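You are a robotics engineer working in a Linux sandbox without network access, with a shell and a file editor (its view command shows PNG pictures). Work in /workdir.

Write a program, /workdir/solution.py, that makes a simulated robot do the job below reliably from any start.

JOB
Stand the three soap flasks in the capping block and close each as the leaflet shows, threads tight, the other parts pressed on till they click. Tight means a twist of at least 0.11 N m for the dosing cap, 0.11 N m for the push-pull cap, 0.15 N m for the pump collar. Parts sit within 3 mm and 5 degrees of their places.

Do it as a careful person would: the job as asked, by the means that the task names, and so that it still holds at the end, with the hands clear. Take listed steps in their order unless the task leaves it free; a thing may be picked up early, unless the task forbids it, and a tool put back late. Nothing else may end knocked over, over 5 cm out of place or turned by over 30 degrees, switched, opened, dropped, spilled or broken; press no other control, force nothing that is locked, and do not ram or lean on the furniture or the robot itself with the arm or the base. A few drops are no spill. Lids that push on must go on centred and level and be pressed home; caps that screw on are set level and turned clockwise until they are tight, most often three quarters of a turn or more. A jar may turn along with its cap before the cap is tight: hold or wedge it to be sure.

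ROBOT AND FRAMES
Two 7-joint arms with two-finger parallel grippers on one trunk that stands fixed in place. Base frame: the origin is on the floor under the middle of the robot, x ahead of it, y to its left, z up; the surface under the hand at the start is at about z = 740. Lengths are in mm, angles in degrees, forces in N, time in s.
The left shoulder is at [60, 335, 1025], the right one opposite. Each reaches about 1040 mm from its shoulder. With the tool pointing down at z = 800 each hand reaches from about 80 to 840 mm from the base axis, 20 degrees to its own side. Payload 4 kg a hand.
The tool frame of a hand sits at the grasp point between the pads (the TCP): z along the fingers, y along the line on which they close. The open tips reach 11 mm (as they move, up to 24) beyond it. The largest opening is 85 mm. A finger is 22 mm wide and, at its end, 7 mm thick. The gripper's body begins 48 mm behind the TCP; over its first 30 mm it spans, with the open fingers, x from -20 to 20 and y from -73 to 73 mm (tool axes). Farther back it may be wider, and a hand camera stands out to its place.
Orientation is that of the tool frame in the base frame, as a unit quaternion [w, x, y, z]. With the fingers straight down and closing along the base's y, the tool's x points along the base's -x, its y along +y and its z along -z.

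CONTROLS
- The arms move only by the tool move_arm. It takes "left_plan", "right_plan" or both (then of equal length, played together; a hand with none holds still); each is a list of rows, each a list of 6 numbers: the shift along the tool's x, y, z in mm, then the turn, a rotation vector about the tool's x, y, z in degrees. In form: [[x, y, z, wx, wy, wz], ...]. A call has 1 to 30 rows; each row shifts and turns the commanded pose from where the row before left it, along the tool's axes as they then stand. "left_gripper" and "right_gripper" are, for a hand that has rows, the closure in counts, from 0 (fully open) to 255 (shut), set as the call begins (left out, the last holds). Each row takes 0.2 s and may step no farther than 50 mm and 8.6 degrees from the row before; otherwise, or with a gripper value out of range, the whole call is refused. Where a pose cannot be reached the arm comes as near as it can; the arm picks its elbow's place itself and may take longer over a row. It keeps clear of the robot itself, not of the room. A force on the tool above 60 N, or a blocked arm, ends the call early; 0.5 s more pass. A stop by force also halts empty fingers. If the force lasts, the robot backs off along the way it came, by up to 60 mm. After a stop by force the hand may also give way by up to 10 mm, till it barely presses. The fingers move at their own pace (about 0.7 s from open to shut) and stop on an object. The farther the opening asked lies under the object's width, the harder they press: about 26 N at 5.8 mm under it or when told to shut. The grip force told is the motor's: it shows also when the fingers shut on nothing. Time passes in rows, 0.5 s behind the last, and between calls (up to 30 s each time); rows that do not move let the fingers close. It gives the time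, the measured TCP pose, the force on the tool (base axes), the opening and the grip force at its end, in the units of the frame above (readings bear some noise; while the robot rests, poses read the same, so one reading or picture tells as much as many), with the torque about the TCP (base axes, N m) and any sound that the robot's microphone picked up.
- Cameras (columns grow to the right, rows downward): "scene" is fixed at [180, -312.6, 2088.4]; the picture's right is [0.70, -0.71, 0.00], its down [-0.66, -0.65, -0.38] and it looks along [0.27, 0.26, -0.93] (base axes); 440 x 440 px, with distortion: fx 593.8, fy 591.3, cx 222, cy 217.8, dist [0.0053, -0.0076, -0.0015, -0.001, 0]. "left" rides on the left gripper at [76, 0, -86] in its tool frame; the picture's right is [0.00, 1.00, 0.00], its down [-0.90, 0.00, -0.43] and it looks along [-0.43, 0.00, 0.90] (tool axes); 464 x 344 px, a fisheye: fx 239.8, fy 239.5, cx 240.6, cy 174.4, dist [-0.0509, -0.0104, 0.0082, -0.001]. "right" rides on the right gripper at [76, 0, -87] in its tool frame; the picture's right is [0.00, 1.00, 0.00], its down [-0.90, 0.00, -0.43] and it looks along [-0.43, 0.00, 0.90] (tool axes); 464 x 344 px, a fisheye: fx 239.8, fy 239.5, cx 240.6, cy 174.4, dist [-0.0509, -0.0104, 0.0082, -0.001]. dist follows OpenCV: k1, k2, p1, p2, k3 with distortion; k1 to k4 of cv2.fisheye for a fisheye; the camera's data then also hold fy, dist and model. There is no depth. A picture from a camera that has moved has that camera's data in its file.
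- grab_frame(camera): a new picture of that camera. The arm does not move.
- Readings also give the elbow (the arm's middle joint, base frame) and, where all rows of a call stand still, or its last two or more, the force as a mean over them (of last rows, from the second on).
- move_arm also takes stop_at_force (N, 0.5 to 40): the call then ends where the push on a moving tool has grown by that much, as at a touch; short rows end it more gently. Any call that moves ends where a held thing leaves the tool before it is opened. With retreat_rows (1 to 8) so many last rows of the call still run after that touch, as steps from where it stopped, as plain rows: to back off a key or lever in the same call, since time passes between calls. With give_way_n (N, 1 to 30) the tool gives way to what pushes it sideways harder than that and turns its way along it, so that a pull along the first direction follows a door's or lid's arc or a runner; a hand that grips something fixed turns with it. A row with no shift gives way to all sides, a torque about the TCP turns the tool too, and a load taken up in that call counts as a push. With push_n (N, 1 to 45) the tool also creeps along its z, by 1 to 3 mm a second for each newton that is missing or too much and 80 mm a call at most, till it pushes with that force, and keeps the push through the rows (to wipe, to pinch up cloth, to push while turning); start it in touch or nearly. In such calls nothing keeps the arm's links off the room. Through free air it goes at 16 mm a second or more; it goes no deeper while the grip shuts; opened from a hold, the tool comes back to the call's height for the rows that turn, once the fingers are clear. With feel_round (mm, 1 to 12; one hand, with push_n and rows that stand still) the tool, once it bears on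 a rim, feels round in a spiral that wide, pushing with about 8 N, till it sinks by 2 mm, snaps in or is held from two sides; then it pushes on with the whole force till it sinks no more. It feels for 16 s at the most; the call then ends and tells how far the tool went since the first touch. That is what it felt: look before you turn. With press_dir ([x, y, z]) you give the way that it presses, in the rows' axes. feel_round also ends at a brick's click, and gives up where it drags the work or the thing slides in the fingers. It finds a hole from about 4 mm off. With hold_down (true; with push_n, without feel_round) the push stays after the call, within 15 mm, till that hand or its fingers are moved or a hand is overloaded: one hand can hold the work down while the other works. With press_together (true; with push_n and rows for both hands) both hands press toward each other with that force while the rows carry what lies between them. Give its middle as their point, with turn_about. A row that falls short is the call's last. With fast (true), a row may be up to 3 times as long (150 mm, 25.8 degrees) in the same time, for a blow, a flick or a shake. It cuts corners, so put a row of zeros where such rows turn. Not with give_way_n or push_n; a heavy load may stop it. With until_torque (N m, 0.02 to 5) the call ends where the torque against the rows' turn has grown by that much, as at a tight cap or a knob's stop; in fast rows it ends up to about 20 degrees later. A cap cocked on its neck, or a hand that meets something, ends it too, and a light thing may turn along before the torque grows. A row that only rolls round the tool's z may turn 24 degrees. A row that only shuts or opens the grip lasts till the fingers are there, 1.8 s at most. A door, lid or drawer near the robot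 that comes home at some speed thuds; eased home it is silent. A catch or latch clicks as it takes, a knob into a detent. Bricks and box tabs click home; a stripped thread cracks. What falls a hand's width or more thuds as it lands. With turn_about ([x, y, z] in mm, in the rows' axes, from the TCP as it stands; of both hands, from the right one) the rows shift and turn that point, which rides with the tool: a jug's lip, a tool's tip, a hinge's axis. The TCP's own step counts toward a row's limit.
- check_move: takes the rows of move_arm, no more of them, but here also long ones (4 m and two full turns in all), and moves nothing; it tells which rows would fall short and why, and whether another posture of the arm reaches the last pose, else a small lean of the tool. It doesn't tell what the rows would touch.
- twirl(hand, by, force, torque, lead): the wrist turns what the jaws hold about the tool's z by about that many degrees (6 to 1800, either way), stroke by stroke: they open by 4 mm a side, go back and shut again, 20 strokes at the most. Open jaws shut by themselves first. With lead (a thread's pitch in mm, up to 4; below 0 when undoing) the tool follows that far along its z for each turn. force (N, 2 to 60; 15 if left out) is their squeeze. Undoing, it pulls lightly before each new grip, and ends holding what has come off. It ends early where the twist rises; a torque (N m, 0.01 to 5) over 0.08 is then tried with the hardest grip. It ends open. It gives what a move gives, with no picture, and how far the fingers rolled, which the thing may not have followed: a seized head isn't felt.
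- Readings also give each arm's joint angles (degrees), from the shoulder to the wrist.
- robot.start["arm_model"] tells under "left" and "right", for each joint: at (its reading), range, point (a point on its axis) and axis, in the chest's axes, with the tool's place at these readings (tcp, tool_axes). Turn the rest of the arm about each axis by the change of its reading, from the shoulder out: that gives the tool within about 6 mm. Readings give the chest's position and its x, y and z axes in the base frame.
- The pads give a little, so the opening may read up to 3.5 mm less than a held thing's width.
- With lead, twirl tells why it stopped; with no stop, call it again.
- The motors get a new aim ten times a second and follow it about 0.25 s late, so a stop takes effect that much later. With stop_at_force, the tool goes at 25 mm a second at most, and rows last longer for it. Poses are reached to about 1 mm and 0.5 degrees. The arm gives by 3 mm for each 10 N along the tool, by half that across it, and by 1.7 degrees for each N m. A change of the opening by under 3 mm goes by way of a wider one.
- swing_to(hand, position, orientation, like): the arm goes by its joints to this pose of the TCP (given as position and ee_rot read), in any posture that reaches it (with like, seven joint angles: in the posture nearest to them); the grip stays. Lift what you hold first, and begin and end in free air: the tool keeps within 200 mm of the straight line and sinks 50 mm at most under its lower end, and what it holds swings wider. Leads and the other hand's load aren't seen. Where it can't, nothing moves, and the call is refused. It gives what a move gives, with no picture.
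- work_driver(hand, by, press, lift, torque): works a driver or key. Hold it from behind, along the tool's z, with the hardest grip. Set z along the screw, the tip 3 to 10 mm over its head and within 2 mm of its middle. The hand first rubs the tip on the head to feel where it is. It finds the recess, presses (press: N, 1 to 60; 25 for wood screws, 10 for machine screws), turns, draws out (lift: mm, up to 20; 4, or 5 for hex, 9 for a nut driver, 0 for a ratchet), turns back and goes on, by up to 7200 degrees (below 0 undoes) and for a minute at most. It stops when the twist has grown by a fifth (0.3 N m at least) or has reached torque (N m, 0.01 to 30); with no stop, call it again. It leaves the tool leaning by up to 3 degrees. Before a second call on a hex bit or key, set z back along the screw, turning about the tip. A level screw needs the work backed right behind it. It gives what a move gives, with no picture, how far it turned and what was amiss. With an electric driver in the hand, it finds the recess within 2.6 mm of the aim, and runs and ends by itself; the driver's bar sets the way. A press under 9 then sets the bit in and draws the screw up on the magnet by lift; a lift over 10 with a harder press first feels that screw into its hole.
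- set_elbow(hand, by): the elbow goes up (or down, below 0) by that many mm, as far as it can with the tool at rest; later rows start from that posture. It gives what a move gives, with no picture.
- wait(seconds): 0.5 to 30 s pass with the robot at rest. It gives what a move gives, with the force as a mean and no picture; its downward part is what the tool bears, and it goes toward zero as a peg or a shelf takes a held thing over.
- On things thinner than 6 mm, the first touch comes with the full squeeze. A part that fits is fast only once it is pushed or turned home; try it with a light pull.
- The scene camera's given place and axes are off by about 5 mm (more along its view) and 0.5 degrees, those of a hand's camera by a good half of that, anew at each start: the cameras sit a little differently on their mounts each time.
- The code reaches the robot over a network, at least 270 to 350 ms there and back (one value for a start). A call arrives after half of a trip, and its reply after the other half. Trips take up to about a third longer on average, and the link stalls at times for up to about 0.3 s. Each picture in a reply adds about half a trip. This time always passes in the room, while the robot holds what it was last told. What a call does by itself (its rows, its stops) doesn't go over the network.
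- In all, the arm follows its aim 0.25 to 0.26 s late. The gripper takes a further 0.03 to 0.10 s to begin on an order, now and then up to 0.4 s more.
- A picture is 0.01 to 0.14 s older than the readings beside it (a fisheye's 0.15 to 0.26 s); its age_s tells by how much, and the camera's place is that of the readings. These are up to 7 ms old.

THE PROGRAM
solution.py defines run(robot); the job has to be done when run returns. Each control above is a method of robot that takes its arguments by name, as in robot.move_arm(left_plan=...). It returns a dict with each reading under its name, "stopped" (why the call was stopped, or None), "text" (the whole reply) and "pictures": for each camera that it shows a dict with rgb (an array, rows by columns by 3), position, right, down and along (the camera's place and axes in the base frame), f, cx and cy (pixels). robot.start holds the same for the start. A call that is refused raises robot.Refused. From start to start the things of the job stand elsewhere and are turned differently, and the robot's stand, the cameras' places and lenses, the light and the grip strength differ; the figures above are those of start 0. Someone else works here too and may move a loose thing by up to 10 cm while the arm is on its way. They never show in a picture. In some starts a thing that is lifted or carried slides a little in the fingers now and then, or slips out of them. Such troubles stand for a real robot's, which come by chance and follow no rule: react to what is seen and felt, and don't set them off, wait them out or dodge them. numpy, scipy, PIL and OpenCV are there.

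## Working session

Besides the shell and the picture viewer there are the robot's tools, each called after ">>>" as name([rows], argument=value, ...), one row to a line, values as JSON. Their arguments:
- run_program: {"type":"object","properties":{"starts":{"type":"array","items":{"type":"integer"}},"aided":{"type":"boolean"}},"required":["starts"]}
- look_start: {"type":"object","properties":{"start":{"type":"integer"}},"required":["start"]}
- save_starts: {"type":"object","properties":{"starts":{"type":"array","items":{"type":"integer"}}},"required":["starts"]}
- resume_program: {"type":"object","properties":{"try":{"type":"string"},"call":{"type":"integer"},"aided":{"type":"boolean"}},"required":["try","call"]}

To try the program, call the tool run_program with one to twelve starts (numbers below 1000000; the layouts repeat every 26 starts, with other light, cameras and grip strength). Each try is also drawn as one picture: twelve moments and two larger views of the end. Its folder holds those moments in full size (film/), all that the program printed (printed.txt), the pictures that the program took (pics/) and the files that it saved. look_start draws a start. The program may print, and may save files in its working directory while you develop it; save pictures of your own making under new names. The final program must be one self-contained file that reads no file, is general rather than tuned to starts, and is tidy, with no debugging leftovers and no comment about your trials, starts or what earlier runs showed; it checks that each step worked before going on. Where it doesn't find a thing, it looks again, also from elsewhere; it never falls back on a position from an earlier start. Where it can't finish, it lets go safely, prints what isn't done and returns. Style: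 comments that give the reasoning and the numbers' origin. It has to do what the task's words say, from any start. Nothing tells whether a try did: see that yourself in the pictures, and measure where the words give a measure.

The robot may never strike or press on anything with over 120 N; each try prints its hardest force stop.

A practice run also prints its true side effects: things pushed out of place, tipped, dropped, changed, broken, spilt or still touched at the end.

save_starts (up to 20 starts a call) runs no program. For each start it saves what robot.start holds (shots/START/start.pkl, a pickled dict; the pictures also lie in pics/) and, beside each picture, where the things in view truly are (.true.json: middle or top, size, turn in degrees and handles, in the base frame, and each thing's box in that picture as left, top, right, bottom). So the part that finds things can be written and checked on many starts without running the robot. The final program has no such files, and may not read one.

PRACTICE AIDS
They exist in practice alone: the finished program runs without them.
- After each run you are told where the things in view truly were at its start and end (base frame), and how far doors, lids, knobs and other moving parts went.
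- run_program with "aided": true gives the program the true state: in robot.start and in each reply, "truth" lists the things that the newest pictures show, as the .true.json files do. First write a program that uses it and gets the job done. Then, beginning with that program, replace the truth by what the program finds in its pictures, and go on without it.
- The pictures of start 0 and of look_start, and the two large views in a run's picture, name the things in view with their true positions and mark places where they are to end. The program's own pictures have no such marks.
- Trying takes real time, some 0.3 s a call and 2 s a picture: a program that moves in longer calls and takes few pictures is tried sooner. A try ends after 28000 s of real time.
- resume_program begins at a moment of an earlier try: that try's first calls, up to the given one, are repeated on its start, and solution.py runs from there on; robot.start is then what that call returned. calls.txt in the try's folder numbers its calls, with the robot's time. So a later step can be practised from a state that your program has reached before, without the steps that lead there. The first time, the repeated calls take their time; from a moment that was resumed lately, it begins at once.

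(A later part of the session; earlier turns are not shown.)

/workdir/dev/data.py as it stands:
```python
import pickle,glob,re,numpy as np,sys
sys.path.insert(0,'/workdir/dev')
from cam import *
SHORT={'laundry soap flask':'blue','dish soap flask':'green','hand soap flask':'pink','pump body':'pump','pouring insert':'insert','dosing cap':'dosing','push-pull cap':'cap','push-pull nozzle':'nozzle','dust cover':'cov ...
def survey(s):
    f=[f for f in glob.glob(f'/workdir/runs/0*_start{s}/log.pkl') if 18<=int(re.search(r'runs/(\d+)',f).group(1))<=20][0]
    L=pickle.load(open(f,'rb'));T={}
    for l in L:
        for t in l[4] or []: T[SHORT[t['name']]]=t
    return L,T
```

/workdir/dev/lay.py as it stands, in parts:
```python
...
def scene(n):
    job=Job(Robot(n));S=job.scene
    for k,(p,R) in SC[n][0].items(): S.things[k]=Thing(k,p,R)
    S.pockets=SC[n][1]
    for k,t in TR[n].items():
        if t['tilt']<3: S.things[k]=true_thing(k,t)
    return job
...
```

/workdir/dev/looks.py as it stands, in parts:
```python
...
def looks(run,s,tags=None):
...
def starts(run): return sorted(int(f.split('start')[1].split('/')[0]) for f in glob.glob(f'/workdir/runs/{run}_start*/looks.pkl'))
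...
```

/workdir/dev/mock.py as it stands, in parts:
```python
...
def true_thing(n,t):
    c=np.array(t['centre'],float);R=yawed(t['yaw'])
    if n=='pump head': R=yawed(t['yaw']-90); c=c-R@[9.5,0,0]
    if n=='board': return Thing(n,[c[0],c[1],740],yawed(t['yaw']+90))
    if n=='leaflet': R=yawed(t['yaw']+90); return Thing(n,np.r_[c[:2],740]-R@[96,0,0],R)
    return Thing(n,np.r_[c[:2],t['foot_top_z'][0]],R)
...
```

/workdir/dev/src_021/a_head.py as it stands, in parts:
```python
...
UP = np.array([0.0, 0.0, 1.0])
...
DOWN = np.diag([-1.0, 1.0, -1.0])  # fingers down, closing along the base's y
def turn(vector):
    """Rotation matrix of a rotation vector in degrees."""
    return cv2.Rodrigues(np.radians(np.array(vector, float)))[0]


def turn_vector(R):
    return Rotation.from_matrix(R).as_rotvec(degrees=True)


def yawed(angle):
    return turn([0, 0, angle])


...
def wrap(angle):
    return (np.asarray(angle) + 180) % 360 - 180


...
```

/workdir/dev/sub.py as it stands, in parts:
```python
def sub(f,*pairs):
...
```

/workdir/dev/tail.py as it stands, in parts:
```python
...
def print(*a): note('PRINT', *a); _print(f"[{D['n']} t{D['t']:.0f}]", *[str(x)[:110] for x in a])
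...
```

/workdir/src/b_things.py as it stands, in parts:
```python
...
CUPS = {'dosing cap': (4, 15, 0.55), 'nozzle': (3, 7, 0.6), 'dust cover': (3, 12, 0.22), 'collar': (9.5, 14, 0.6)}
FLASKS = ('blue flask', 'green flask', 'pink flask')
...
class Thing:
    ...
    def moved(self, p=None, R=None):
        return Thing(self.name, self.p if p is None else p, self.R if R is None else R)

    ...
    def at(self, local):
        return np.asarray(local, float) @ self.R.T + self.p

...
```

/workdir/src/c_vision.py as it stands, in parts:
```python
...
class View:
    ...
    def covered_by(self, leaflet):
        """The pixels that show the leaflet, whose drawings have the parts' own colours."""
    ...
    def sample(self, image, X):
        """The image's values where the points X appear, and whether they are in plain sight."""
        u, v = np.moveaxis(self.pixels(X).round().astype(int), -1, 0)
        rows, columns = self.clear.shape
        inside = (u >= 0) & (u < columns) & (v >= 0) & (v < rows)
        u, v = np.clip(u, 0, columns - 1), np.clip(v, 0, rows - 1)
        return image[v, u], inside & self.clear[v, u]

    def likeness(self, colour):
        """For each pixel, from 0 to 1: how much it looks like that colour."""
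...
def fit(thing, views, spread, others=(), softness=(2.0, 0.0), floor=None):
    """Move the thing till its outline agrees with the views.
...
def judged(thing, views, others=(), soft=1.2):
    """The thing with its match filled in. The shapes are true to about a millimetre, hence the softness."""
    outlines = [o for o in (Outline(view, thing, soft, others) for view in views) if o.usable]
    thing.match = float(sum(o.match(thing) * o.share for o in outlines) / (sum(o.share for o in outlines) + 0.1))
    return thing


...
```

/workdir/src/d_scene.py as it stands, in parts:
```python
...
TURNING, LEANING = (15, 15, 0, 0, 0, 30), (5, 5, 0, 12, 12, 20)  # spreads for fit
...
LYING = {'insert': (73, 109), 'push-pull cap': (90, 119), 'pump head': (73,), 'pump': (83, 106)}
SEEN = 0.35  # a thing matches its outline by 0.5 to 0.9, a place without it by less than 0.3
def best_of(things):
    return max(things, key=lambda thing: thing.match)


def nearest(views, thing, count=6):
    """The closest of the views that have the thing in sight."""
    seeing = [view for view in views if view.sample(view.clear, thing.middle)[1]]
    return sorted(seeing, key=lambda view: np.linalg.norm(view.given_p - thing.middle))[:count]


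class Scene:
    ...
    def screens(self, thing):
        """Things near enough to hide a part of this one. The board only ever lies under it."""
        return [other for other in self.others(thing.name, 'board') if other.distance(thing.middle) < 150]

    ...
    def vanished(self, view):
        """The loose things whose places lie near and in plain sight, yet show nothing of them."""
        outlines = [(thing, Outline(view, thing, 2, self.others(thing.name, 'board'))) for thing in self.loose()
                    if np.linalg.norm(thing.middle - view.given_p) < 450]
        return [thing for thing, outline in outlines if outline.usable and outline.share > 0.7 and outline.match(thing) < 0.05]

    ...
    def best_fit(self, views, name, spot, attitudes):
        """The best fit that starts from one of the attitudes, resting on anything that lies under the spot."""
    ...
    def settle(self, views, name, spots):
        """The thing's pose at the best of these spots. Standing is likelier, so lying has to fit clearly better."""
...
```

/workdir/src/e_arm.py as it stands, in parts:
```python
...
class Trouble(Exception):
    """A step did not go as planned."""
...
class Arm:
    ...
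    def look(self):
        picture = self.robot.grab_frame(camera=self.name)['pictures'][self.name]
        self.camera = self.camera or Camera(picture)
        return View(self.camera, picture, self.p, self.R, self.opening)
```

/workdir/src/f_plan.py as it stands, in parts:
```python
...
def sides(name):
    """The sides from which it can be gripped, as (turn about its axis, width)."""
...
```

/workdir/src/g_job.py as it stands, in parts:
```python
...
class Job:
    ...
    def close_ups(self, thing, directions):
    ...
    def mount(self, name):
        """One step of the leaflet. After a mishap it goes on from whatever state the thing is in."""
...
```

```bash
cd /workdir; cat dev/tail.py dev/build.sh dev/tr.sh dev/sub.py dev/looks.py dev/ev3.py dev/ev1.py dev/v3.py dev/x4.py dev/x2.py; ls dev runs
```

```text
# ======== DEV ONLY
import pickle, sys, time, traceback
np.set_printoptions(precision=1, suppress=True, linewidth=200)
LONG = {'laundry soap flask': 'blue flask', 'dish soap flask': 'green flask', 'hand soap flask': 'pink flask', 'pump body': 'pump',
        'pouring insert': 'insert', 'push-pull nozzle': 'nozzle', 'pump collar': 'collar', 'closure board': 'board', 'closure leaflet': 'leaflet'}
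D = dict(looks=[], lines=[], t=0, n=0, truth={}, job=None, step='')
def note(*a): D['lines'].append(f"{D['n']} t{D['t']:.0f} " + ' '.join(str(x) for x in a))
def true_thing(n, t):
    c = np.array(t['centre'], float); R = yawed(t['yaw'])
    if n == 'pump head': R = yawed(t['yaw'] - 90); c = c - R @ [9.5, 0, 0]
    if n == 'board': return Thing(n, [c[0], c[1], 740], yawed(t['yaw'] + 90))
    if n == 'leaflet': R = yawed(t['yaw'] + 90); return Thing(n, np.r_[c[:2], 740] - R @ [96, 0, 0], R)
    return Thing(n, np.r_[c[:2], c[2] - SHAPES[n].height / 2 if t['tilt'] > 1 else t['foot_top_z'][0]], R)
class Spy:
    def __init__(s, robot): s.r = robot; s.Refused = robot.Refused; s.start = robot.start
    def __getattr__(s, k):
        def f(**a):
            D['n'] += 1
            try: r = getattr(s.r, k)(**a)
            except s.Refused as e: note('REFUSED', k, e); raise
            if k == 'grab_frame':
                D['pic'] = r['pictures'][a['camera']]; D['seen'] = {LONG.get(t['name'], t['name']): t for t in r.get('truth') or []}; D['truth'].update(D['seen'])
                return r
            D['t'] = r['t']; h = a.get('hand') or ('left' if 'left_plan' in a else 'right')
            fr = sys._getframe(); who = []
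            while fr:
                if fr.f_code.co_name not in ('f', 'call', 'follow', 'swing', 'slide') and not fr.f_code.co_name.startswith('_'): who.append(fr.f_code.co_name)
                fr = fr.f_back
            arm = D['job'].arms[h == 'right']
            note(' .', k[:2], h[0], '<'.join(who[:2]), len(a.get(h + '_plan', [])), r[h + '_position'], 'e', np.array(r[h + '_position']) - arm.aim[0], 'F', r[h + '_contact_force'], 'Tz', r[h + '_wrist_torque'][2],
                 'w', r[h + '_gripper_width'], r[h + '_gripper_force'], r.get('heard', ''), str(r['stopped'] or '')[:110], '' if 'like' not in a or np.abs(np.array(a['like']) - r[h + '_joint angles']).max() < 10 else ('POSTURE', np.array(a['like']), r[h + '_joint angles']))
            return r
        return f
_look0 = Arm.look
def _look(arm):
    v = _look0(arm); tag = sys._getframe(1).f_code.co_name; S = D['job'].scene; pic = dict(D['pic'])
    pic['rgb'] = cv2.imencode('.png', pic['rgb'])[1]
    D['looks'].append(dict(tag=tag, step=D['step'], n=D['n'], arm=arm.name, pic=pic, p=arm.p, R=arm.R, opening=arm.opening, truth=D['seen'], mount=arm.camera.mount, cast=arm.camera.cast,
                           held=arm.held and (arm.held.name, arm.held.p, arm.held.R), scene={k: (t.p, t.R, t.match) for k, t in S.things.items()}, mounted=list(S.mounted), pockets=S.pockets))
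    n = arm.held.name if arm.held else D['step']
    if n in D['seen'] and n in S.things and tag != 'overview':
        t = D['seen'][n]; b = arm.load() if arm.held else S[n]; e = true_thing(n, t).p - b.p if t['tilt'] < 30 else np.array(t['centre']) - b.middle
        note('LOOK', tag, n, 'true-belief', e, 'tool', e @ arm.R, 'tilt', t['tilt'], 'yaw', t['yaw'], 'foot', t['foot_top_z'][0])
    return v
Arm.look = _look
def _wrap(cls, name, before=None, after=None):
    f = getattr(cls, name)
    def _g(s, *a, **k):
        if before: before(s, *a)
        r = f(s, *a, **k)
        if after: after(s, r, *a)
        return r
    setattr(cls, name, _g)
def _step(job, name): D['step'] = name; note('== MOUNT', name)
_wrap(Job, 'mount', _step)
def _plan(job, plan):
    D['step'] = plan.held.name
    note('PICK', plan.held.name, plan.arm.name, 'lean %.0f/%.0f cost %.0f open %.0f' % (angle_between(plan.pick.posture.R[:, 2], -UP), angle_between(plan.place.posture.R[:, 2], -UP), plan.cost, plan.pick.opening), 'from', plan.pick.thing.p, 'tilt %.0f' % plan.pick.thing.tilt, 'to', plan.place.thing.p, 'held', plan.held.p)
_wrap(Job, 'pick', _plan)
def _tracked(S, r, name, *a):
    t = D['seen'].get(name) if 'seen' in D else None
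    note('TRACK', name, r and ('match %.2f' % r.match), (r and t and t['tilt'] < 30) and ('err', r.p - true_thing(name, t).p))
_wrap(Scene, 'track', None, _tracked)
_wrap(Job, 'resistance', None, lambda job, r, *a: note('TORQUE %.2f' % r))
_wrap(Job, 'twist', None, lambda job, r, *a: abs(r) > 6 and note('TWIST %.0f' % r))
_print = print
def print(*a): note('PRINT', *a); _print(f"[{D['n']} t{D['t']:.0f}]", *[str(x)[:110] for x in a])
_init0 = Job.__init__
def _init(job, robot): D['job'] = job; _init0(job, robot)
Job.__init__ = _init
_run0 = run
def run(robot):
    t0 = time.process_time()
    try: _run0(Spy(robot))
    except Exception: print(traceback.format_exc()[-100:]); note(traceback.format_exc())
    finally:
        note('END cpu %.0f' % (time.process_time() - t0))
        open('trace.txt', 'w').write('\n'.join(D['lines']) + '\n'); pickle.dump(D['looks'], open('looks.pkl', 'wb'))
#!/bin/bash
# build.sh [dev files...]
cd /workdir; cat src/?_*.py > solution.py
for f in "$@"; do cat dev/$f.py >> solution.py; done
python -c "compile(open('solution.py').read(),'s','exec')" && wc -l solution.py
#!/bin/bash
# tr.sh run start from to
awk -v a=$3 -v b=$4 '$1+0>=a && $1+0<=b' /workdir/runs/$1_start$2/trace.txt | sed 's/stopped in row \([0-9]*\) ([a-z]* hand): /STOP\1 /; s/the force on the tool changed.*/force/; s/  */ /g; s/, / /g; s/true-belief/tb/' | cut -c1-${5:-170}
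def sub(f,*pairs):
    f='/workdir/src/'+f+'.py';s=open(f).read()
    for a,b in pairs:
        if isinstance(a,tuple):
            i=s.index(a[0]);j=s.index(a[1],i) if a[1] else len(s);s=s[:i]+b+s[j:]
        else:
            assert a in s,(f,a);s=s.replace(a,b)
    open(f,'w').write(s)
import os;os.environ['OMP_NUM_THREADS']=os.environ['OPENBLAS_NUM_THREADS']='1'
from vis import *
import glob
cv2.setNumThreads(1)
def looks(run,s,tags=None):
    L=pickle.load(open(f'/workdir/runs/{run}_start{s}/looks.pkl','rb'));cams={}
    last={l['arm']:l for l in L}
    for l in L:
        if tags and l['tag'] not in tags: continue
        pic=dict(l['pic']);pic['rgb']=cv2.imdecode(pic['rgb'],1)
        if l['arm'] not in cams:
            c=cams[l['arm']]=Camera(pic);c.mount=last[l['arm']]['mount'];c.cast=last[l['arm']]['cast']
        l['view']=View(cams[l['arm']],pic,l['p'],l['R'],l['opening']);l['s']=s
        S=Scene();S.mounted=l['mounted'];S.pockets=l['pockets']
        for k,(p,R,m) in l['scene'].items(): S.things[k]=Thing(k,p,R);S[k].match=m
        l['S']=S
        yield l
def starts(run): return sorted(int(f.split('start')[1].split('/')[0]) for f in glob.glob(f'/workdir/runs/{run}_start*/looks.pkl'))
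def examined(run,s):
    "groups of close-ups on one thing"
    grp=[]
    for l in looks(run,s):
        if l['tag']=='close_ups':
            v=l['view'];sight=v.hand_R@unit(np.array([-0.2,0,1]))
            l['name']=min(ORDER,key=lambda n:angle_between(l['S'][n].middle-v.given_p,sight)+.1*abs(np.linalg.norm(l['S'][n].middle-v.given_p)-180-SHAPES[n].height))
            if grp and not(np.allclose(grp[0]['S'][grp[0]['name']].p,l['S'][l['name']].p) and len(grp)<4): yield grp;grp=[]
            grp.append(l)
        elif grp: yield grp;grp=[]
    if grp: yield grp
"refit the examined things"
from looks import *
for spec in sys.argv[1:]:
  run,ss=spec.split(':')
  for s in (map(int,ss.split(',')) if ss else starts(run)):
    for g in examined(run,s):
        n=g[0]['name'];S=g[0]['S'];V=[l['view'] for l in g];tr=[l['truth'][n] for l in g if n in l['truth']];was=S[n]
        if len(g)<4: continue
        S.debug=();S.ends='';ax=g[-1].get('axis');t0=time.time();S.refine(n,V);t=S[n];tr=tr[0] if tr else dict(centre=t.middle,tilt=None)
        print(s,g[0]['n'],n,'true tilt',tr['tilt'],'was %.0f'%was.tilt,(was.middle-tr['centre']).round(),'now %.0f'%t.tilt,(t.middle-tr['centre']).round(1),'yaw %.0f'%heading(t.R[:,2]),' '.join('%.0f:%.2f'%(d.tilt,d.match) for d in S.debug),getattr(S,'ends',''),'' if ax is None else 'OK' if ax@t.R[:,2]>.9 else 'WRONG','%.0fs'%(time.time()-t0))
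import os;os.environ['OMP_NUM_THREADS']=os.environ['OPENBLAS_NUM_THREADS']='1'
from vis import *
cv2.setNumThreads(1)
def one(s):
    t0=time.time();V,cams,T=load(s);S=Scene();dbg=[];f=S.settle
    def g(*a):
        r=f(*a)
        if r.name=='pump': return r
        u,l=S.debug;dbg.append((s,r.name,T[r.name]['tilt'],u.match,l.match,l.tilt));return r
    S.settle=g;S.survey(V);del S.settle;S.dbg=dbg;S.mounts={c:cams[c].mount for c in cams}
    out=[]
    for n,t in S.things.items():
        if n not in T: continue
        g=true_thing(n,T[n]);e=(t.middle-(np.array(T[n]['centre']) if T[n]['tilt']>5 else g.middle));ye=float(wrap(heading(t.R[:,0])-heading(g.R[:,0])))
        if 'flask' in n: ye=(ye+90)%180-90
        if n=='pump' or n in PARTS and n!='pump head': ye=0
        out.append((s,n,e,ye,t.match,T[n]['tilt'],t.tilt))
    b=S['block']
    return out,(s,b.p[:2],heading(b.R[:,0]),b.match,list(S.pockets.values()),time.time()-t0),S
if __name__=='__main__':
    from multiprocessing import Pool
    ss=[int(a) for a in sys.argv[1:]] or range(26)
    R=Pool(2).map(one,ss)
    pickle.dump({r[1][0]:({n:(t.p,t.R) for n,t in r[2].things.items()},r[2].pockets) for r in R},open('scenes.pkl','wb'))
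    B=np.array([[(b[1][0]+15)%50-25,(b[1][1]+25)%50-25,b[2],b[3],b[4][0]-b[4][2]] for _,b,_ in R]);print('block',B.mean(0),B.std(0),B.min(0),'time',np.mean([r[1][-1] for r in R]))
    A=[o for r in R for o in r[0]]
    for n in dict.fromkeys(a[1] for a in A):
        B=[a for a in A if a[1]==n];lim=12 if n=='leaflet' else 2.5
        bad=[a for a in B if np.abs(a[2]).max()>lim or abs(a[3])>6 or min(abs(a[5]-a[6]),abs(180-a[5]-a[6]) if n in CUPS else 99)>8];G=[a for a in B if not any(a is b for b in bad)]
        if G: print(f"{n:14}",'mean',np.mean([a[2] for a in G],0),'sd',np.std([a[2] for a in G],0),'yaw %.1f %.1f'%(np.mean([a[3] for a in G]),np.std([a[3] for a in G])),'match %.2f %.2f'%(min(a[4] for a in G),np.mean([a[4] for a in G])))
        for a in bad[:4]: print('    BAD',n,a[0],a[2].round(),round(a[3]),'m%.2f'%a[4],'tilt',a[5],round(a[6]))
    D=[d for r in R for d in r[2].dbg]
    for d in D:
        if d[2]>3 or d[4]-d[3]>-.02: print('   tilt?',d[0],d[1],d[2],'%.2f %.2f %.0f'%d[3:])
    M=pickle.load(open('mounts.pkl','rb'));X=np.array([0,0,170.])
    for c in('left','right'):
        d=np.array([r[2].mounts[c]-M[r[1][0]][c] for r in R]);e=d[:,:3]+np.cross(np.radians(d[:,3:]),X)
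        print(c,'cal err mean',e.mean(0),'sd',e.std(0),'max',np.abs(e).max(0))
"v3.py run start name [n0 n1]: close-ups of a thing, one row per examine"
from looks import *
ims=[]
for spec in sys.argv[1:]:
    run,s,name,n0,n1=(spec.split(':')+['0','9999'])[:5]
    for l in looks(run,int(s),['close_ups']):
        if not int(n0)<=l['n']<=int(n1): continue
        v=l['view'];t=l['S'][name]
        sight=v.hand_R@unit(np.array([-0.2,0,1]))
        if angle_between(t.middle-v.given_p,sight)>3: continue
        tr=l['truth'].get(name,{})
        ims.append(show.label(crop(v,t,n=130,draw=False),f"{s} {l['n']} t{tr.get('tilt')}"))
show.save(ims,8)


# ======== experiment: drop things on the way to their seats
DROPS = {0: ['blue flask', 'nozzle', 'collar'], 2: ['insert', 'push-pull cap', 'pump head'], 5: ['dosing cap', 'dust cover', 'pump'], 11: ['green flask', 'pump', 'collar'],
         12: ['pink flask', 'insert', 'dust cover'], 15: ['nozzle', 'pump head', 'push-pull cap']}
_set_on = Job.set_on
def _drop(job, arm, seat):
    if 'todo' not in D:
        x = D['job'].arms[0].robot.start['left_position'][0]
        D['todo'] = list(DROPS[min({493.5: 0, 438.5: 2, 538.5: 5, 432.4: 11, 415.9: 12, 508.3: 15}.items(), key=lambda k: abs(k[0] - x))[1]])
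    if seat.name in (D['todo'] or []):
        D['todo'].remove(seat.name)
        p, R = hand_for(arm.held, seat); goal = job.reach(arm, p + UP * (job.scene.entry(seat.name) + 30), R)
        job.park(job.arms[arm is job.arms[0]])
        route = job.planner.route(arm, goal); u = np.random.default_rng(int(arm.p[0])).uniform(.2, .9)
        arm.swing(arm.posture_at(arm.q + u * (arm.exact(route[0]) - arm.q)))
        print('DROP', seat.name, arm.load().p)
        held, arm.held = arm.held, None; arm.set_opening(arm.opening + 8); arm.held = held; arm.set_opening(0)
    return _set_on(job, arm, seat)
Job.set_on = _drop


# ======== experiment: lay the cups down, stand them on their heads and back
FLIP = set()
def _flip(t): return t.nudged(np.r_[t.R[:, 0] * 0, t.R[:, 0] * 180.])
def _refine(S, name, views):
    was = S[name]; t = _refine0(S, name, views); t = S[name]
    if name in CUPS and t.R[:, 2] @ was.R[:, 2] < 0: m = t.match; t = _flip(t); t.match = m
    if angle_between(t.R[:, 2], was.R[:, 2]) > 40: print('DISAGREE', name, 'was %.0f now %.0f' % (was.tilt, t.tilt), ['%.2f' % d.match for d in S.debug]); t = fit(was, views, TURNING)
    S[name] = t
    D['looks'][-1]['axis'] = t.R[:, 2] * (-1 if name in FLIP else 1)
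_refine0 = Scene.refine; Scene.refine = _refine
def _do(job):
    job.survey(); S, P = job.scene, job.planner
    for name in ('nozzle', 'collar', 'dust cover', 'dosing cap'):
        try:
            D['step'] = name
            if S[name].tilt > 4: continue
            if name != 'dosing cap': job.examine(name)
            plan = P.transfer(S[name], P.lie_goals(S[name]), 30)
            if not plan:
                job.put_aside(name); plan = P.transfer(S[name], P.lie_goals(S[name]), 30)
            job.pick(plan); job.set_down(plan.arm, plan.place); job.examine(name)
            for turns in range(2 if name in ('nozzle', 'collar') else 1):
                S[name] = _flip(S[name]); FLIP.symmetric_difference_update([name])
                for _ in range(4):
                    if S[name].tilt > 4 and not job.put_aside(name): print('no plan', name, S[name].tilt); break
        except Trouble as e:
            print(name, e); job.free_hands()
Job.do = _do
dev:
a.png
b.png
base.py
build.sh
cal1.py
cam.py
data.py
dims.py
ev1.py
ev2.py
ev3.py
ev4.py
ev5.py
exp.py
lay.py
looks.py
mock.py
model.py
mont.py
mounts.pkl
o.py
pl.sh
prof
run1.py
run2.py
run3.py
scene0.png
scene1.png
scene2.png
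scenes.pkl
show.py
src_021
sub.py
t1.py
t2.py
tail.py
tr.sh
truth.pkl
v1.py
v2.py
v3.py
vis.py
x1.py
x2.py
x3.py
x4.py

runs:
003_start1
004_start3
005_start3
006_start3
007_start7
008_start7
009_start0
010_start0
011_start0
012_start0
013_start0
014_start0
015_start0
016_start0
017_start0
018_start0
018_start1
018_start2
018_start3
019_start10
019_start11
019_start12
019_start13
019_start14
019_start4
019_start5
019_start6
019_start7
019_start8
019_start9
020_start15
020_start16
020_start17
020_start18
020_start19
020_start20
020_start21
020_start22
020_start23
020_start24
020_start25
021_start0
021_start11
021_start12
021_start15
021_start16
021_start19
021_start2
021_start4
021_start5
021_start6
021_start7
021_start8
022_start3
022_start9
023_start0
023_start11
023_start2
023_start5
024_start0
024_start5
025_start0
025_start11
025_start12
025_start15
025_start2
025_start5
```

```bash
cd /workdir; sed -n 85,108p src/f_plan.py; cat dev/vis.py dev/show.py dev/mock.py
```

```text
        return self.scene.gap(*posture.spheres(opening, held), skip)

    def strain(self, arm, posture, roll):
        """Cost of a posture: a stretched arm, a twisted or back-bent wrist, the last joint's roll to it, and mishaps there."""
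        stretch, q = np.linalg.norm(posture.wrist - arm.shoulder) - 660, posture.q
        mishaps = sum(np.abs(q - shunned).max() < 20 for shunned in arm.shunned)
        return 0.08 * max(stretch, 0) + 0.02 * abs(q[4]) + 3 * (q[5] < 0) + 0.015 * abs(q[6] - roll) + 6 * mishaps

    def choose(self, arm, held, width, options, roll, lift):
        """The best way to have the hand on the thing in one of its poses, given as (cost, thing).

        With a width of 0 the fingers stay shut.
        """
        reachable = []
        for cost, thing in options:
            p, R = hand_for(held, thing)
            if R[2, 2] > -STEEPEST or abs(R[2, 1]) > 0.28:  # one finger may be lower than the other by 16 degrees
                continue
            posture = self.posture(arm, p, R)
            above = posture and self.posture(arm, p + UP * max(headroom(held, thing), lift), R)
            if above and abs(above.q[6] - posture.q[6]) < 90:
                reachable.append((cost + self.strain(arm, above, roll) + 15 * abs(R[2, 1]), thing, posture, above))
        best = None
        for cost, thing, posture, above in sorted(reachable, key=lambda option: option[0]):
import sys;sys.path.insert(0,'/workdir/dev')
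from data import *
import show,time,os
exec(''.join(open(f'/workdir/src/{f}.py').read() for f in ('a_head','b_things','c_vision','d_scene')))
np.set_printoptions(precision=2,suppress=True,linewidth=170)
NAME={'blue':'blue flask','green':'green flask','pink':'pink flask','pump':'pump','insert':'insert','dosing':'dosing cap','cap':'push-pull cap','nozzle':'nozzle','cover':'dust cover','collar':'collar','head':'pump head','board':'board','leaflet':'leaflet'}
def qR(q): return Rotation.from_quat([q[1],q[2],q[3],q[0]]).as_matrix()
def mkviews(L,cams=None,bal=True):
    cams=cams or {};V=[]
    for n,c,p,r,T in L:
        if c=='scene': continue
        if c not in cams: cams[c]=Camera(p)
        v=View(cams[c],p,np.array(r[c+'_position']),qR(r[c+'_ee_rot']),r[c+'_gripper_width']);v.name=n;v.hand=c;v.truth={NAME[SHORT[t['name']]]:t for t in T or []};V.append(v)
    if bal:
        for c in cams: balance(cams[c],[v for v in V if v.hand==c])
    return V,cams
def true_thing(n,t):
    c=np.array(t['centre'],float);R=yawed(t['yaw'])
    if n=='pump head': R=yawed(t['yaw']-90); c=c-R@[9.5,0,0]
    if n=='board': return Thing(n,[c[0],c[1],740],yawed(t['yaw']+90))
    if n=='leaflet': R=yawed(t['yaw']+90); return Thing(n,np.r_[c[:2],740]-R@[96,0,0],R)
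    return Thing(n,np.r_[c[:2],t['foot_top_z'][0]],R)
def load(s):
    L,T=survey(s);V,cams=mkviews(L)
    return V,cams,{NAME[k]:t for k,t in T.items()}
def crop(v,t,half=None,n=150,mode='rgb',draw=True):
    o=Outline(v,t,0);half=half or 0.75*max(t.shape.height,2*t.shape.radius)
    g=np.linspace(-half,half,n);X,Y=np.meshgrid(g,g)
    P=o.eye+np.dstack([X,Y,np.full_like(X,o.range)])@o.axes.T
    uv=v.pixels(P).astype('f4')
    src=v.rgb/v.camera.cast if mode=='rgb' else np.dstack([v.likeness(t.shape.colour)*255]*3)
    src=src*np.where(v.clear,1,0.6)[...,None]+np.where(v.clear,0,1)[...,None]*np.array([0,0,50])
    im=np.clip(cv2.remap(src.astype('f4'),uv[...,0],uv[...,1],cv2.INTER_CUBIC),0,255).astype('u1')
    if draw:
        o.xy=np.c_[X.ravel(),Y.ravel()];d=o.distance(t).reshape(n,n)
        im[(np.abs(d)<half/n)&((np.add(*np.indices((n,n)))//3)%2==0)]=(255,0,255)
    return im
import sys,pickle,cv2,numpy as np,fnmatch
sys.path.insert(0,'/workdir/dev')
from cam import *
def grid(ims,n):
    h=max(i.shape[0] for i in ims);w=max(i.shape[1] for i in ims)
    ims=[np.pad(i,((0,h-i.shape[0]),(0,w-i.shape[1]),(0,0))) for i in ims]
    while len(ims)%n: ims.append(ims[0]*0)
    return np.vstack([np.hstack(ims[i:i+n]) for i in range(0,len(ims),n)])
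def save(ims,n,f='a'): cv2.imwrite(f'/workdir/dev/{f}.png',grid(ims,n)[...,::-1])
def virtual(p,c,half,s):
    "pinhole view toward c, upright, s mm per px at c"
    c=np.array(c,float);d=c-p['position'];d/=np.linalg.norm(d)
    r=np.cross(d,[0,0,1.]);r/=np.linalg.norm(r);dn=np.cross(d,r)
    g=np.arange(-half,half+1e-6,s);U,V=np.meshgrid(g,g)
    uv=project(p,c+U[...,None]*r+V[...,None]*dn).astype('f4')
    return cv2.remap(p['rgb'],uv[...,0],uv[...,1],cv2.INTER_CUBIC)
def label(im,t):
    im=np.ascontiguousarray(im);cv2.putText(im,str(t),(3,14),0,0.45,(255,255,0),1);return im
def plane(p,o,eu,ev,u0,u1,v0,v1,s,step=10):
    U,V=np.meshgrid(np.arange(u0,u1,s),np.arange(v1,v0,-s))
    uv=project(p,np.array(o,float)+U[...,None]*np.array(eu,float)+V[...,None]*np.array(ev,float)).astype('f4')
    im=cv2.remap(p['rgb'],uv[...,0],uv[...,1],cv2.INTER_CUBIC)
    im=(255*(im/255.)**0.7).astype('u1')
    ov=im.copy()
    for u in range(int(np.ceil(u0/step))*step,int(u1),step):
        cv2.line(ov,(int(round((u-u0)/s)),0),(int(round((u-u0)/s)),9999),(255,0,0) if u else (0,0,255),1); cv2.putText(im,str(u),(int((u-u0)/s)+1,im.shape[0]-3),0,0.3,(0,0,255),1)
    for v in range(int(np.ceil(v0/step))*step,int(v1),step):
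        cv2.line(ov,(0,int(round((v1-v)/s))),(9999,int(round((v1-v)/s))),(255,0,0) if v else (0,0,255),1); cv2.putText(im,str(v),(1,int((v1-v)/s)-1),0,0.3,(0,0,255),1)
    return cv2.addWeighted(im,0.7,ov,0.3,0)
"kinematic mock: runs the job on the fitted scenes, no pictures"
import os;os.environ['OMP_NUM_THREADS']=os.environ['OPENBLAS_NUM_THREADS']='1'
import sys,glob,pickle,time
exec(''.join(open(f).read() for f in sorted(glob.glob('/workdir/src/?_*.py'))))
sys.path.insert(0,'/workdir/dev')
import data
np.set_printoptions(precision=1,suppress=True,linewidth=170)
NAME={'blue':'blue flask','green':'green flask','pink':'pink flask','pump':'pump','insert':'insert','dosing':'dosing cap','cap':'push-pull cap','nozzle':'nozzle','cover':'dust cover','collar':'collar','head':'pump head','board':'board','leaflet':'leaflet'}
SC=pickle.load(open('/workdir/dev/scenes.pkl','rb'))
if not os.path.exists('/workdir/dev/truth.pkl'): pickle.dump({s:{NAME[k]:t for k,t in data.survey(s)[1].items()} for s in range(26)},open('/workdir/dev/truth.pkl','wb'))
TR=pickle.load(open('/workdir/dev/truth.pkl','rb'))
def true_thing(n,t):
    c=np.array(t['centre'],float);R=yawed(t['yaw'])
    if n=='pump head': R=yawed(t['yaw']-90); c=c-R@[9.5,0,0]
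    if n=='board': return Thing(n,[c[0],c[1],740],yawed(t['yaw']+90))
    if n=='leaflet': R=yawed(t['yaw']+90); return Thing(n,np.r_[c[:2],740]-R@[96,0,0],R)
    return Thing(n,np.r_[c[:2],t['foot_top_z'][0]],R)
class Robot:
    class Refused(Exception): pass
    def __init__(s,n): s.start=pickle.load(open(f'/workdir/shots/{n}/start.pkl','rb'))
def mock(n,flip=False):
    job=Job(Robot(n));S=job.scene;out=[];st={'t':0,'min':99}
    def fill(views):
        for k,(p,R) in SC[n][0].items(): S.things[k]=Thing(k,p,R)
        S.pockets=SC[n][1]
        for k,t in TR[n].items():
            if t['tilt']<3: S.things[k]=true_thing(k,t)
            elif t['tilt']<30: S.things[k]=Thing(k,np.array(t['centre'])-UP*SHAPES[k].height/2).nudged(np.r_[0,0,0,t['tilt'],0,0])
            elif flip and k in CUPS and t['tilt']>60: S.things[k]=S[k].nudged(np.r_[0,0,0,0,0,180.])
        for t in S.things.values():
            t.match=1.
            if t.tilt<1 and t.name in PARTS and t.name!='pump head': t.R=S['block'].R
    fill(0);S.survey=fill;S.track=lambda name,views:S[name];S.refine=lambda *a:out.append('ex:'+a[0][:4]);S.vanished=lambda v:[]
    for arm in job.arms:
        def swing(po,halvings=2,arm=arm):
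            q=arm.exact(po);r=job.planner.swing_room(arm,arm.q,q);st['t']+=1.2+np.abs(q-arm.q).max()/18
            if r<-3: out.append(f'[tight {arm.name[0]} {r:.0f} t{st["t"]:.0f}]')
            arm.q,arm.p,arm.R,arm.aim,arm.parked,arm.stopped=q,po.p,po.R,(po.p,po.R),False,None
        def follow(poses,arm=arm,**o):
            st['t']+=1+.2*len(poses);arm.aim=arm.p,arm.R=poses[-1];arm.parked=False;arm.stopped=None
            if 'stop_at_force' in o and arm.held and arm.held.name in PRESSED: arm.aim=arm.p,arm.R=arm.p+UP*16,arm.R
            elif 'stop_at_force' in o and arm.held: arm.aim=arm.p,arm.R=arm.p+UP*8,arm.R
            po=arm.posture_for(arm.p,arm.R,900)
            if po is None: out.append(f'[noik {arm.name[0]} {arm.p}]')
            else: arm.q=arm.exact(po)
            arm.heard='snap'
            if 'until_torque' in o:
                st['turn']=st.get('turn',0)+8*len(poses)
                if st['turn']>540: st['turn']=0;arm.stopped='x'
            arm.torque=np.array([0,0,.5])
            return 'stop_at_force' in o and arm.opening==0
        def so(w,arm=arm): st['t']+=1.3;arm.opening=w
        arm.swing,arm.follow,arm.set_opening,arm.look=swing,follow,so,lambda:None
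    def grip(arm,held,width): arm.held=held;arm.opening=width
    job.grip=grip;globals()['balance']=lambda *a:0
    pk=job.pick
    def pick(plan):
        l=lambda R:round(angle_between(R[:,2],-UP))
        out.append(f"{plan.held.name.split()[0][:4]}{'-'+plan.held.name[-3:] if plan.held.name=='pump head' else ''}:{plan.arm.name[0].upper()}{l(plan.pick.posture.R)}/{l(plan.place.posture.R)}"+(f'c{plan.cost:.0f}' if plan.cost>22 else '')+('' if plan.place.thing.p[2]>745 and plan.place.thing.tilt<3 else '*'));return pk(plan)
    job.pick=pick;job.search=lambda :(_ for _ in ()).throw(KeyError('stop'));dr=job.drag;job.drag=lambda n:(out.append('DRAG'),dr(n));globals()['print']=lambda *a:out.append('<'+str(a[0])[:70]+'>')
    t0=time.time()
    try: job.do()
    except (Trouble,KeyError) as e: out.append(f'FAIL {e}')
    return f'{n}: '+' '.join(out)+f' | t{st["t"]:.0f} cpu{time.time()-t0:.0f}'
if __name__=='__main__':
    from multiprocessing import Pool
    ss=[int(a) for a in sys.argv[1:]] or range(26)
    for r in Pool(2).imap(mock,ss): sys.stdout.write(r+'\n')
```

```bash
cd /workdir/dev; cat > ev6.py <<'E'
"spout test on single views and on surveys"
from looks import *
def ridge(views,head,leaflet,screens):
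    yaws=np.arange(-180,180,4)
    local=np.array([[[r,y,19.5] for r in range(17,31,2)] for y in (0,-6.5,6.5)],float)
    X=head.at(np.array([local@yawed(a).T for a in yaws]))
    total,count=0.,0.3
    for view in views:
        like,ok=view.sample(view.likeness('white'),X)
        ok&=~view.sample(view.covered_by(leaflet),X)[0]
        ok=ok.all(1)
        total=total+((like[:,0]-like[:,1:].max(1))*ok).mean(1);count=count+ok.mean(1)
    sc=total/count
    sc=(2*sc+np.roll(sc,1)+np.roll(sc,-1))/4
    b=np.argmax(sc);second=sc[np.abs(wrap(yaws-yaws[b]))>25].max()
    return yaws[b],sc[b],second
if __name__=='__main__':
  for run in sys.argv[1:]:
    for s in starts(run):
        ov=[];out=[]
        for l in looks(run,s):
            t=l['truth'].get('pump head');S=l['S']
            if l['tag']=='overview':
                ov.append(l);continue
            if ov:
                tr=[o['truth']['pump head'] for o in ov if 'pump head' in o['truth']]
                if tr and tr[0]['tilt']<3 and 'pump head' in S.things:
                    h=true_thing('pump head',tr[0]);V=nearest([o['view'] for o in ov],h)
                    out.append('O %d %.2f/%.2f'%ridge(V,h,S['leaflet'],[]))
                ov=[]
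            if t and t['tilt']<3 and l['step']=='pump head' and l['tag'] in('sight','confirm'):
                h=true_thing('pump head',t)
                out.append(l['tag'][0]+' %d %.2f/%.2f'%ridge([l['view']],h,S['leaflet'],[]))
        print(run,s,' | '.join(out))
E
python ev6.py 019 020 025 2>&1 | tail -40
```

```text
025 0 O -4 0.76/0.02 | O -4 0.78/0.03 | O -4 0.82/0.02 | O -4 0.80/0.02 | O -4 0.75/0.02 | O 0 0.76/0.03 | s 0 0.74/0.00 | c 4 0.77/0.22
025 2 O 0 0.73/0.01 | O 4 0.74/0.00 | O 0 0.70/0.00 | O 0 0.74/0.00 | O 0 0.77/0.00 | O 0 0.77/0.01 | O 0 0.75/0.00 | O 0 0.78/0.00
025 5 O 0 0.74/0.05 | O 0 0.77/0.03 | O 0 0.75/0.03 | O 0 0.77/0.01 | s 0 0.77/0.00 | c 0 0.66/0.08
025 11 O 0 0.86/0.08 | O 0 0.89/0.03 | O 0 0.73/0.05 | O 0 0.74/0.10 | O 0 0.72/0.03 | s 0 0.75/0.00 | c 0 0.77/0.00
025 12 O 0 0.88/0.01 | s 0 0.75/0.00 | O -4 0.73/0.00 | O -4 0.80/0.01 | O -4 0.80/0.00 | s 0 0.75/0.02 | c 0 0.75/0.00 | c 0 0.76/0.00
025 15 O 0 0.75/0.03 | O -4 0.73/0.02 | O -4 0.79/0.03 | s 0 0.74/0.00
```

```bash
cd /workdir/dev; cat > /tmp/e.py <<'E'
from sub import sub
sub('d_scene',
(('    def track(self, name, views):','    def vanished('),'''    def aimed(self, views, thing):
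        """A pump head that stands, turned to where the views show its spout. Any other thing comes back as it is.

        The spout adds too little to the outline, so it is sought as a white line between darker flanks.
        """
        if thing.name != 'pump head' or 45 < thing.tilt < 135:
            return thing
        yaws = np.arange(-180, 180, 3)
        lines = np.array([[[r, y, 19.5] for r in range(17, 31, 2)] for y in (0, -6.5, 6.5)])
        X = thing.at([lines @ yawed(yaw).T for yaw in yaws])
        total, count = 0.0, 0.3
        for view in views:
            like, ok = view.sample(view.likeness('white'), X)
            ok = np.all(ok & ~view.sample(view.covered_by(self['leaflet']), X)[0], 1)
            total, count = total + np.mean((like[:, 0] - like[:, 1:].max(1)) * ok, 1), count + ok.mean(1)
        ridge = sum(np.roll(total / count, shift) for shift in (-1, 0, 1)) / 3
        # A spout scores about 0.7, the stem or a pale neighbour 0.25 at most.
        return thing.moved(R=thing.R @ yawed(yaws[np.argmax(ridge)])) if ridge.max() > SEEN else thing

    def track(self, name, views):
        """The thing as these views show it near its last pose, or None if it is not there."""
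        was = self[name]
        now = fit(self.aimed(views, was), views, TURNING, self.screens(was), (3, 1.5, 0))
        near = np.linalg.norm(now.middle - was.middle) < 7 and np.linalg.norm(turn_vector(now.R @ was.R.T)) < 20
        return now if now.match > SEEN and near else None

'''),
(('        if len(guesses) > 3:','    def settle('),'''        # Fitting is slow, so only the most promising are fitted; more of them where close views can tell them apart.
        count = 9 if np.linalg.norm(views[0].given_p - spot) < 260 else 3
        if len(guesses) > count:
            guesses = sorted((judged(guess, views[:3], screens, 3) for guess in guesses), key=lambda guess: guess.match)[-count:]
        rough = best_of([fit(guess, views, TURNING, screens, (3, 1.5)) for guess in guesses])
        return fit(self.aimed(views, rough), views, TURNING, screens, (1.5, 0))

    def standing(self, views, name, spot):
        thing = self.best_fit(views, name, spot, [self['block'].R])  # square to the block, so that a grasp can be too
        if name in FLASKS:
            thing = self.best_fit(views, name, thing.heart, [yawed(yaw) for yaw in range(0, 180, 30)])
        return thing

    def fallen(self, views, name, spot):
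        """The best fit on its side or on its head. A cup's outline does not tell its ends apart."""
        rolls = (73, -73) if name == 'pump head' else (90,)  # the spout's tip, or a flask's wide face, is on the bench
        attitudes = [yawed(yaw) @ turn([0, tilt, 0]) @ yawed(roll) for yaw in range(0, 180 if name in CUPS else 360, 30)
                     for tilt in LYING.get(name, (90,)) for roll in rolls]
        fits = [self.best_fit(views, name, spot, attitudes)]
        if name in ('insert', 'dust cover', 'pump head'):  # these look different on their heads
            fits.append(self.best_fit(views, name, spot, [DOWN]))
        return best_of(fits)

'''),
("            seat = fit(seat, nearest(views, seat), (0, 0, 4, 0, 0, 30), self.screens(seat))","            seat = fit(self.aimed(views, seat), nearest(views, seat), (0, 0, 4, 0, 0, 30), self.screens(seat))"),
)
sub('g_job',
(('        thing = self.scene[name]\n        seen = (arm and','    def mount('),'''        for close in (False, True) if arm else (True,):
            thing = self.scene[name]
            views = self.close_ups(thing, [UP, yawed(180) @ [1, 0, 1]]) if close else [arm.look()]
            self.scene[name] = self.scene.aimed(views, thing)
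            seen = self.scene.track(name, views)
            if seen:
                return seen
        self.scene.mounted.remove(name)
        raise Trouble(f'the {name} is not seen on its seat')

'''),
('from where the hand is or else from two sides."""','from where the hand is or else from above and from the front."""'))
E
python /tmp/e.py 2>&1 || PYTHONPATH=. python /tmp/e.py; sed -i 's/^    def g(\*a):$/    def g(*a):/' ev1.py; python ev3.py 025:15,2 2>&1 | tail -40
```

```text
Traceback (most recent call last):
  File "/tmp/e.py", line 1, in <module>
    from sub import sub
ModuleNotFoundError: No module named 'sub'
2 425 insert true tilt 108 was 109 [ 2. -1.  0.] now 109 [ 0.1 -1.   0.5] yaw -76 0:0.64 109:0.94   3s
2 459 insert true tilt 108 was 109 [ 1. -1.  0.] now 109 [ 0.2 -0.9  0.5] yaw -76 0:0.63 109:0.92   3s
2 477 insert true tilt 108 was 109 [ 2. -1.  0.] now 109 [ 0.2 -1.   0.5] yaw -76 0:0.64 109:0.94   3s
2 495 insert true tilt 108 was 109 [ 2. -1.  0.] now 109 [ 0.3 -0.9  0.5] yaw -76 0:0.63 109:0.93   4s
2 513 insert true tilt 108 was 109 [ 2. -1.  0.] now 109 [ 0.6 -0.8  0.5] yaw -75 0:0.63 109:0.95   4s
2 531 insert true tilt 108 was 109 [3. 0. 0.] now 109 [0.6 0.1 0.5] yaw -76 0:0.64 109:0.94   3s
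2 549 insert true tilt 108 was 109 [3. 0. 0.] now 109 [0.7 0.  0.5] yaw -76 0:0.62 109:0.92   3s
2 567 insert true tilt 108 was 109 [3. 0. 0.] now 109 [1.  0.1 0.5] yaw -76 0:0.64 109:0.93   3s
2 585 insert true tilt 108 was 109 [2. 0. 0.] now 109 [-0.2 -0.1  0.5] yaw -75 0:0.63 109:0.93   4s
2 603 insert true tilt 108 was 109 [ 2. -0.  0.] now 109 [0.1 0.2 0.5] yaw -75 0:0.62 109:0.93   3s
2 637 insert true tilt 108 was 109 [0. 0. 0.] now 109 [ 0.1 -0.   0.5] yaw -76 0:0.63 109:0.93   3s
2 655 insert true tilt 108 was 109 [ 2. -0.  0.] now 109 [ 0.2 -0.2  0.5] yaw -75 0:0.63 109:0.95   3s
2 673 insert true tilt 108 was 109 [ 2. -0.  0.] now 109 [ 0.1 -0.4  0.5] yaw -76 0:0.64 109:0.94   3s
2 713 insert true tilt 108 was 109 [ 1. -0.  0.] now 109 [ 0.5 -0.4  0.5] yaw -77 0:0.62 109:0.93   3s
2 737 insert true tilt 108 was 90 [ 4. -1.  2.] now 109 [ 0.1 -0.8  0.5] yaw 180 0:0.67 109:0.92   3s
2 763 insert true tilt 108 was 90 [ 4. -2.  2.] now 109 [-0.1 -0.6  0.5] yaw 174 0:0.68 109:0.92   3s
2 789 insert true tilt 108 was 90 [ 5. -8.  2.] now 109 [ 0.2 -0.4  0.5] yaw 177 0:0.67 109:0.92   3s
2 815 insert true tilt 108 was 90 [5. 0. 2.] now 109 [ 0.2 -0.3  0.5] yaw 180 0:0.67 109:0.92   3s
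2 841 insert true tilt 108 was 90 [4. 0. 2.] now 109 [-0.  -0.8  0.5] yaw 179 0:0.66 109:0.92   4s
2 867 insert true tilt 108 was 90 [ 6. -1.  2.] now 109 [ 0.1 -0.8  0.5] yaw 176 0:0.67 109:0.93   4s
2 893 insert true tilt 108 was 90 [ 4. -1.  2.] now 109 [-0.4 -0.5  0.5] yaw 177 0:0.66 109:0.93   4s
2 919 insert true tilt 108 was 90 [ 5. -1.  2.] now 109 [ 0.4 -0.5  0.5] yaw 178 0:0.66 109:0.93   3s
2 954 insert true tilt 108 was 109 [ 0. -0.  0.] now 109 [ 0.2 -0.   0.5] yaw 178 0:0.69 109:0.92   4s
2 980 insert true tilt 108 was 90 [4. 0. 2.] now 109 [-0.4 -0.1  0.5] yaw 180 0:0.67 109:0.92   4s
2 1006 insert true tilt 108 was 90 [ 5. -2.  2.] now 109 [ 0.3 -0.6  0.5] yaw 176 0:0.67 109:0.91   3s
2 1032 insert true tilt 108 was 90 [4. 0. 2.] now 109 [ 0.3 -0.9  0.5] yaw -179 0:0.67 109:0.92   3s
2 1058 insert true tilt 108 was 90 [3. 0. 2.] now 109 [0.2 0.1 0.5] yaw 180 0:0.67 109:0.91   5s
2 1084 insert true tilt 108 was 90 [6. 0. 2.] now 109 [ 0.4 -0.4  0.5] yaw 180 0:0.66 109:0.92   4s
2 1110 insert true tilt 108 was 90 [3. 1. 2.] now 109 [ 0.  -0.9  0.5] yaw -172 0:0.65 109:0.94   4s
2 1136 insert true tilt 108 was 90 [ 6. -2.  2.] now 109 [ 0.2 -0.9  0.5] yaw 178 0:0.67 109:0.93   5s
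2 1162 insert true tilt 108 was 90 [4. 1. 2.] now 109 [ 0.7 -0.4  0.5] yaw -179 0:0.66 109:0.91   4s
2 1197 insert true tilt 108 was 109 [ 0. -0.  0.] now 109 [ 0.3 -0.5  0.5] yaw -179 0:0.67 109:0.92   4s
2 1224 insert true tilt 108 was 90 [5. 0. 2.] now 109 [-0.   0.3  0.5] yaw 179 0:0.61 109:0.91   4s
2 1248 insert true tilt 108 was 90 [6. 0. 2.] now 109 [-0.2 -0.4  0.5] yaw 179 0:0.66 109:0.92   4s
2 1274 insert true tilt 108 was 90 [ 5. -1.  2.] now 109 [-0.5 -0.6  0.5] yaw 179 0:0.67 109:0.90   4s
2 1300 insert true tilt 108 was 90 [ 5. -1.  2.] now 109 [-0.6 -0.6  0.5] yaw 177 0:0.67 109:0.91   5s
2 1326 insert true tilt 108 was 90 [4. 0. 2.] now 109 [-0.4 -0.7  0.5] yaw 180 0:0.67 109:0.91   5s
2 1352 insert true tilt 108 was 90 [5. 0. 2.] now 109 [-0.6  0.1  0.5] yaw 179 0:0.67 109:0.91   4s
2 1378 insert true tilt 108 was 90 [3. 0. 2.] now 109 [ 0.2 -0.   0.5] yaw -180 0:0.68 109:0.91   4s
2 1404 insert true tilt 108 was 90 [4. 0. 2.] now 109 [ 0.3 -0.4  0.5] yaw -180 0:0.67 109:0.93   4s
```

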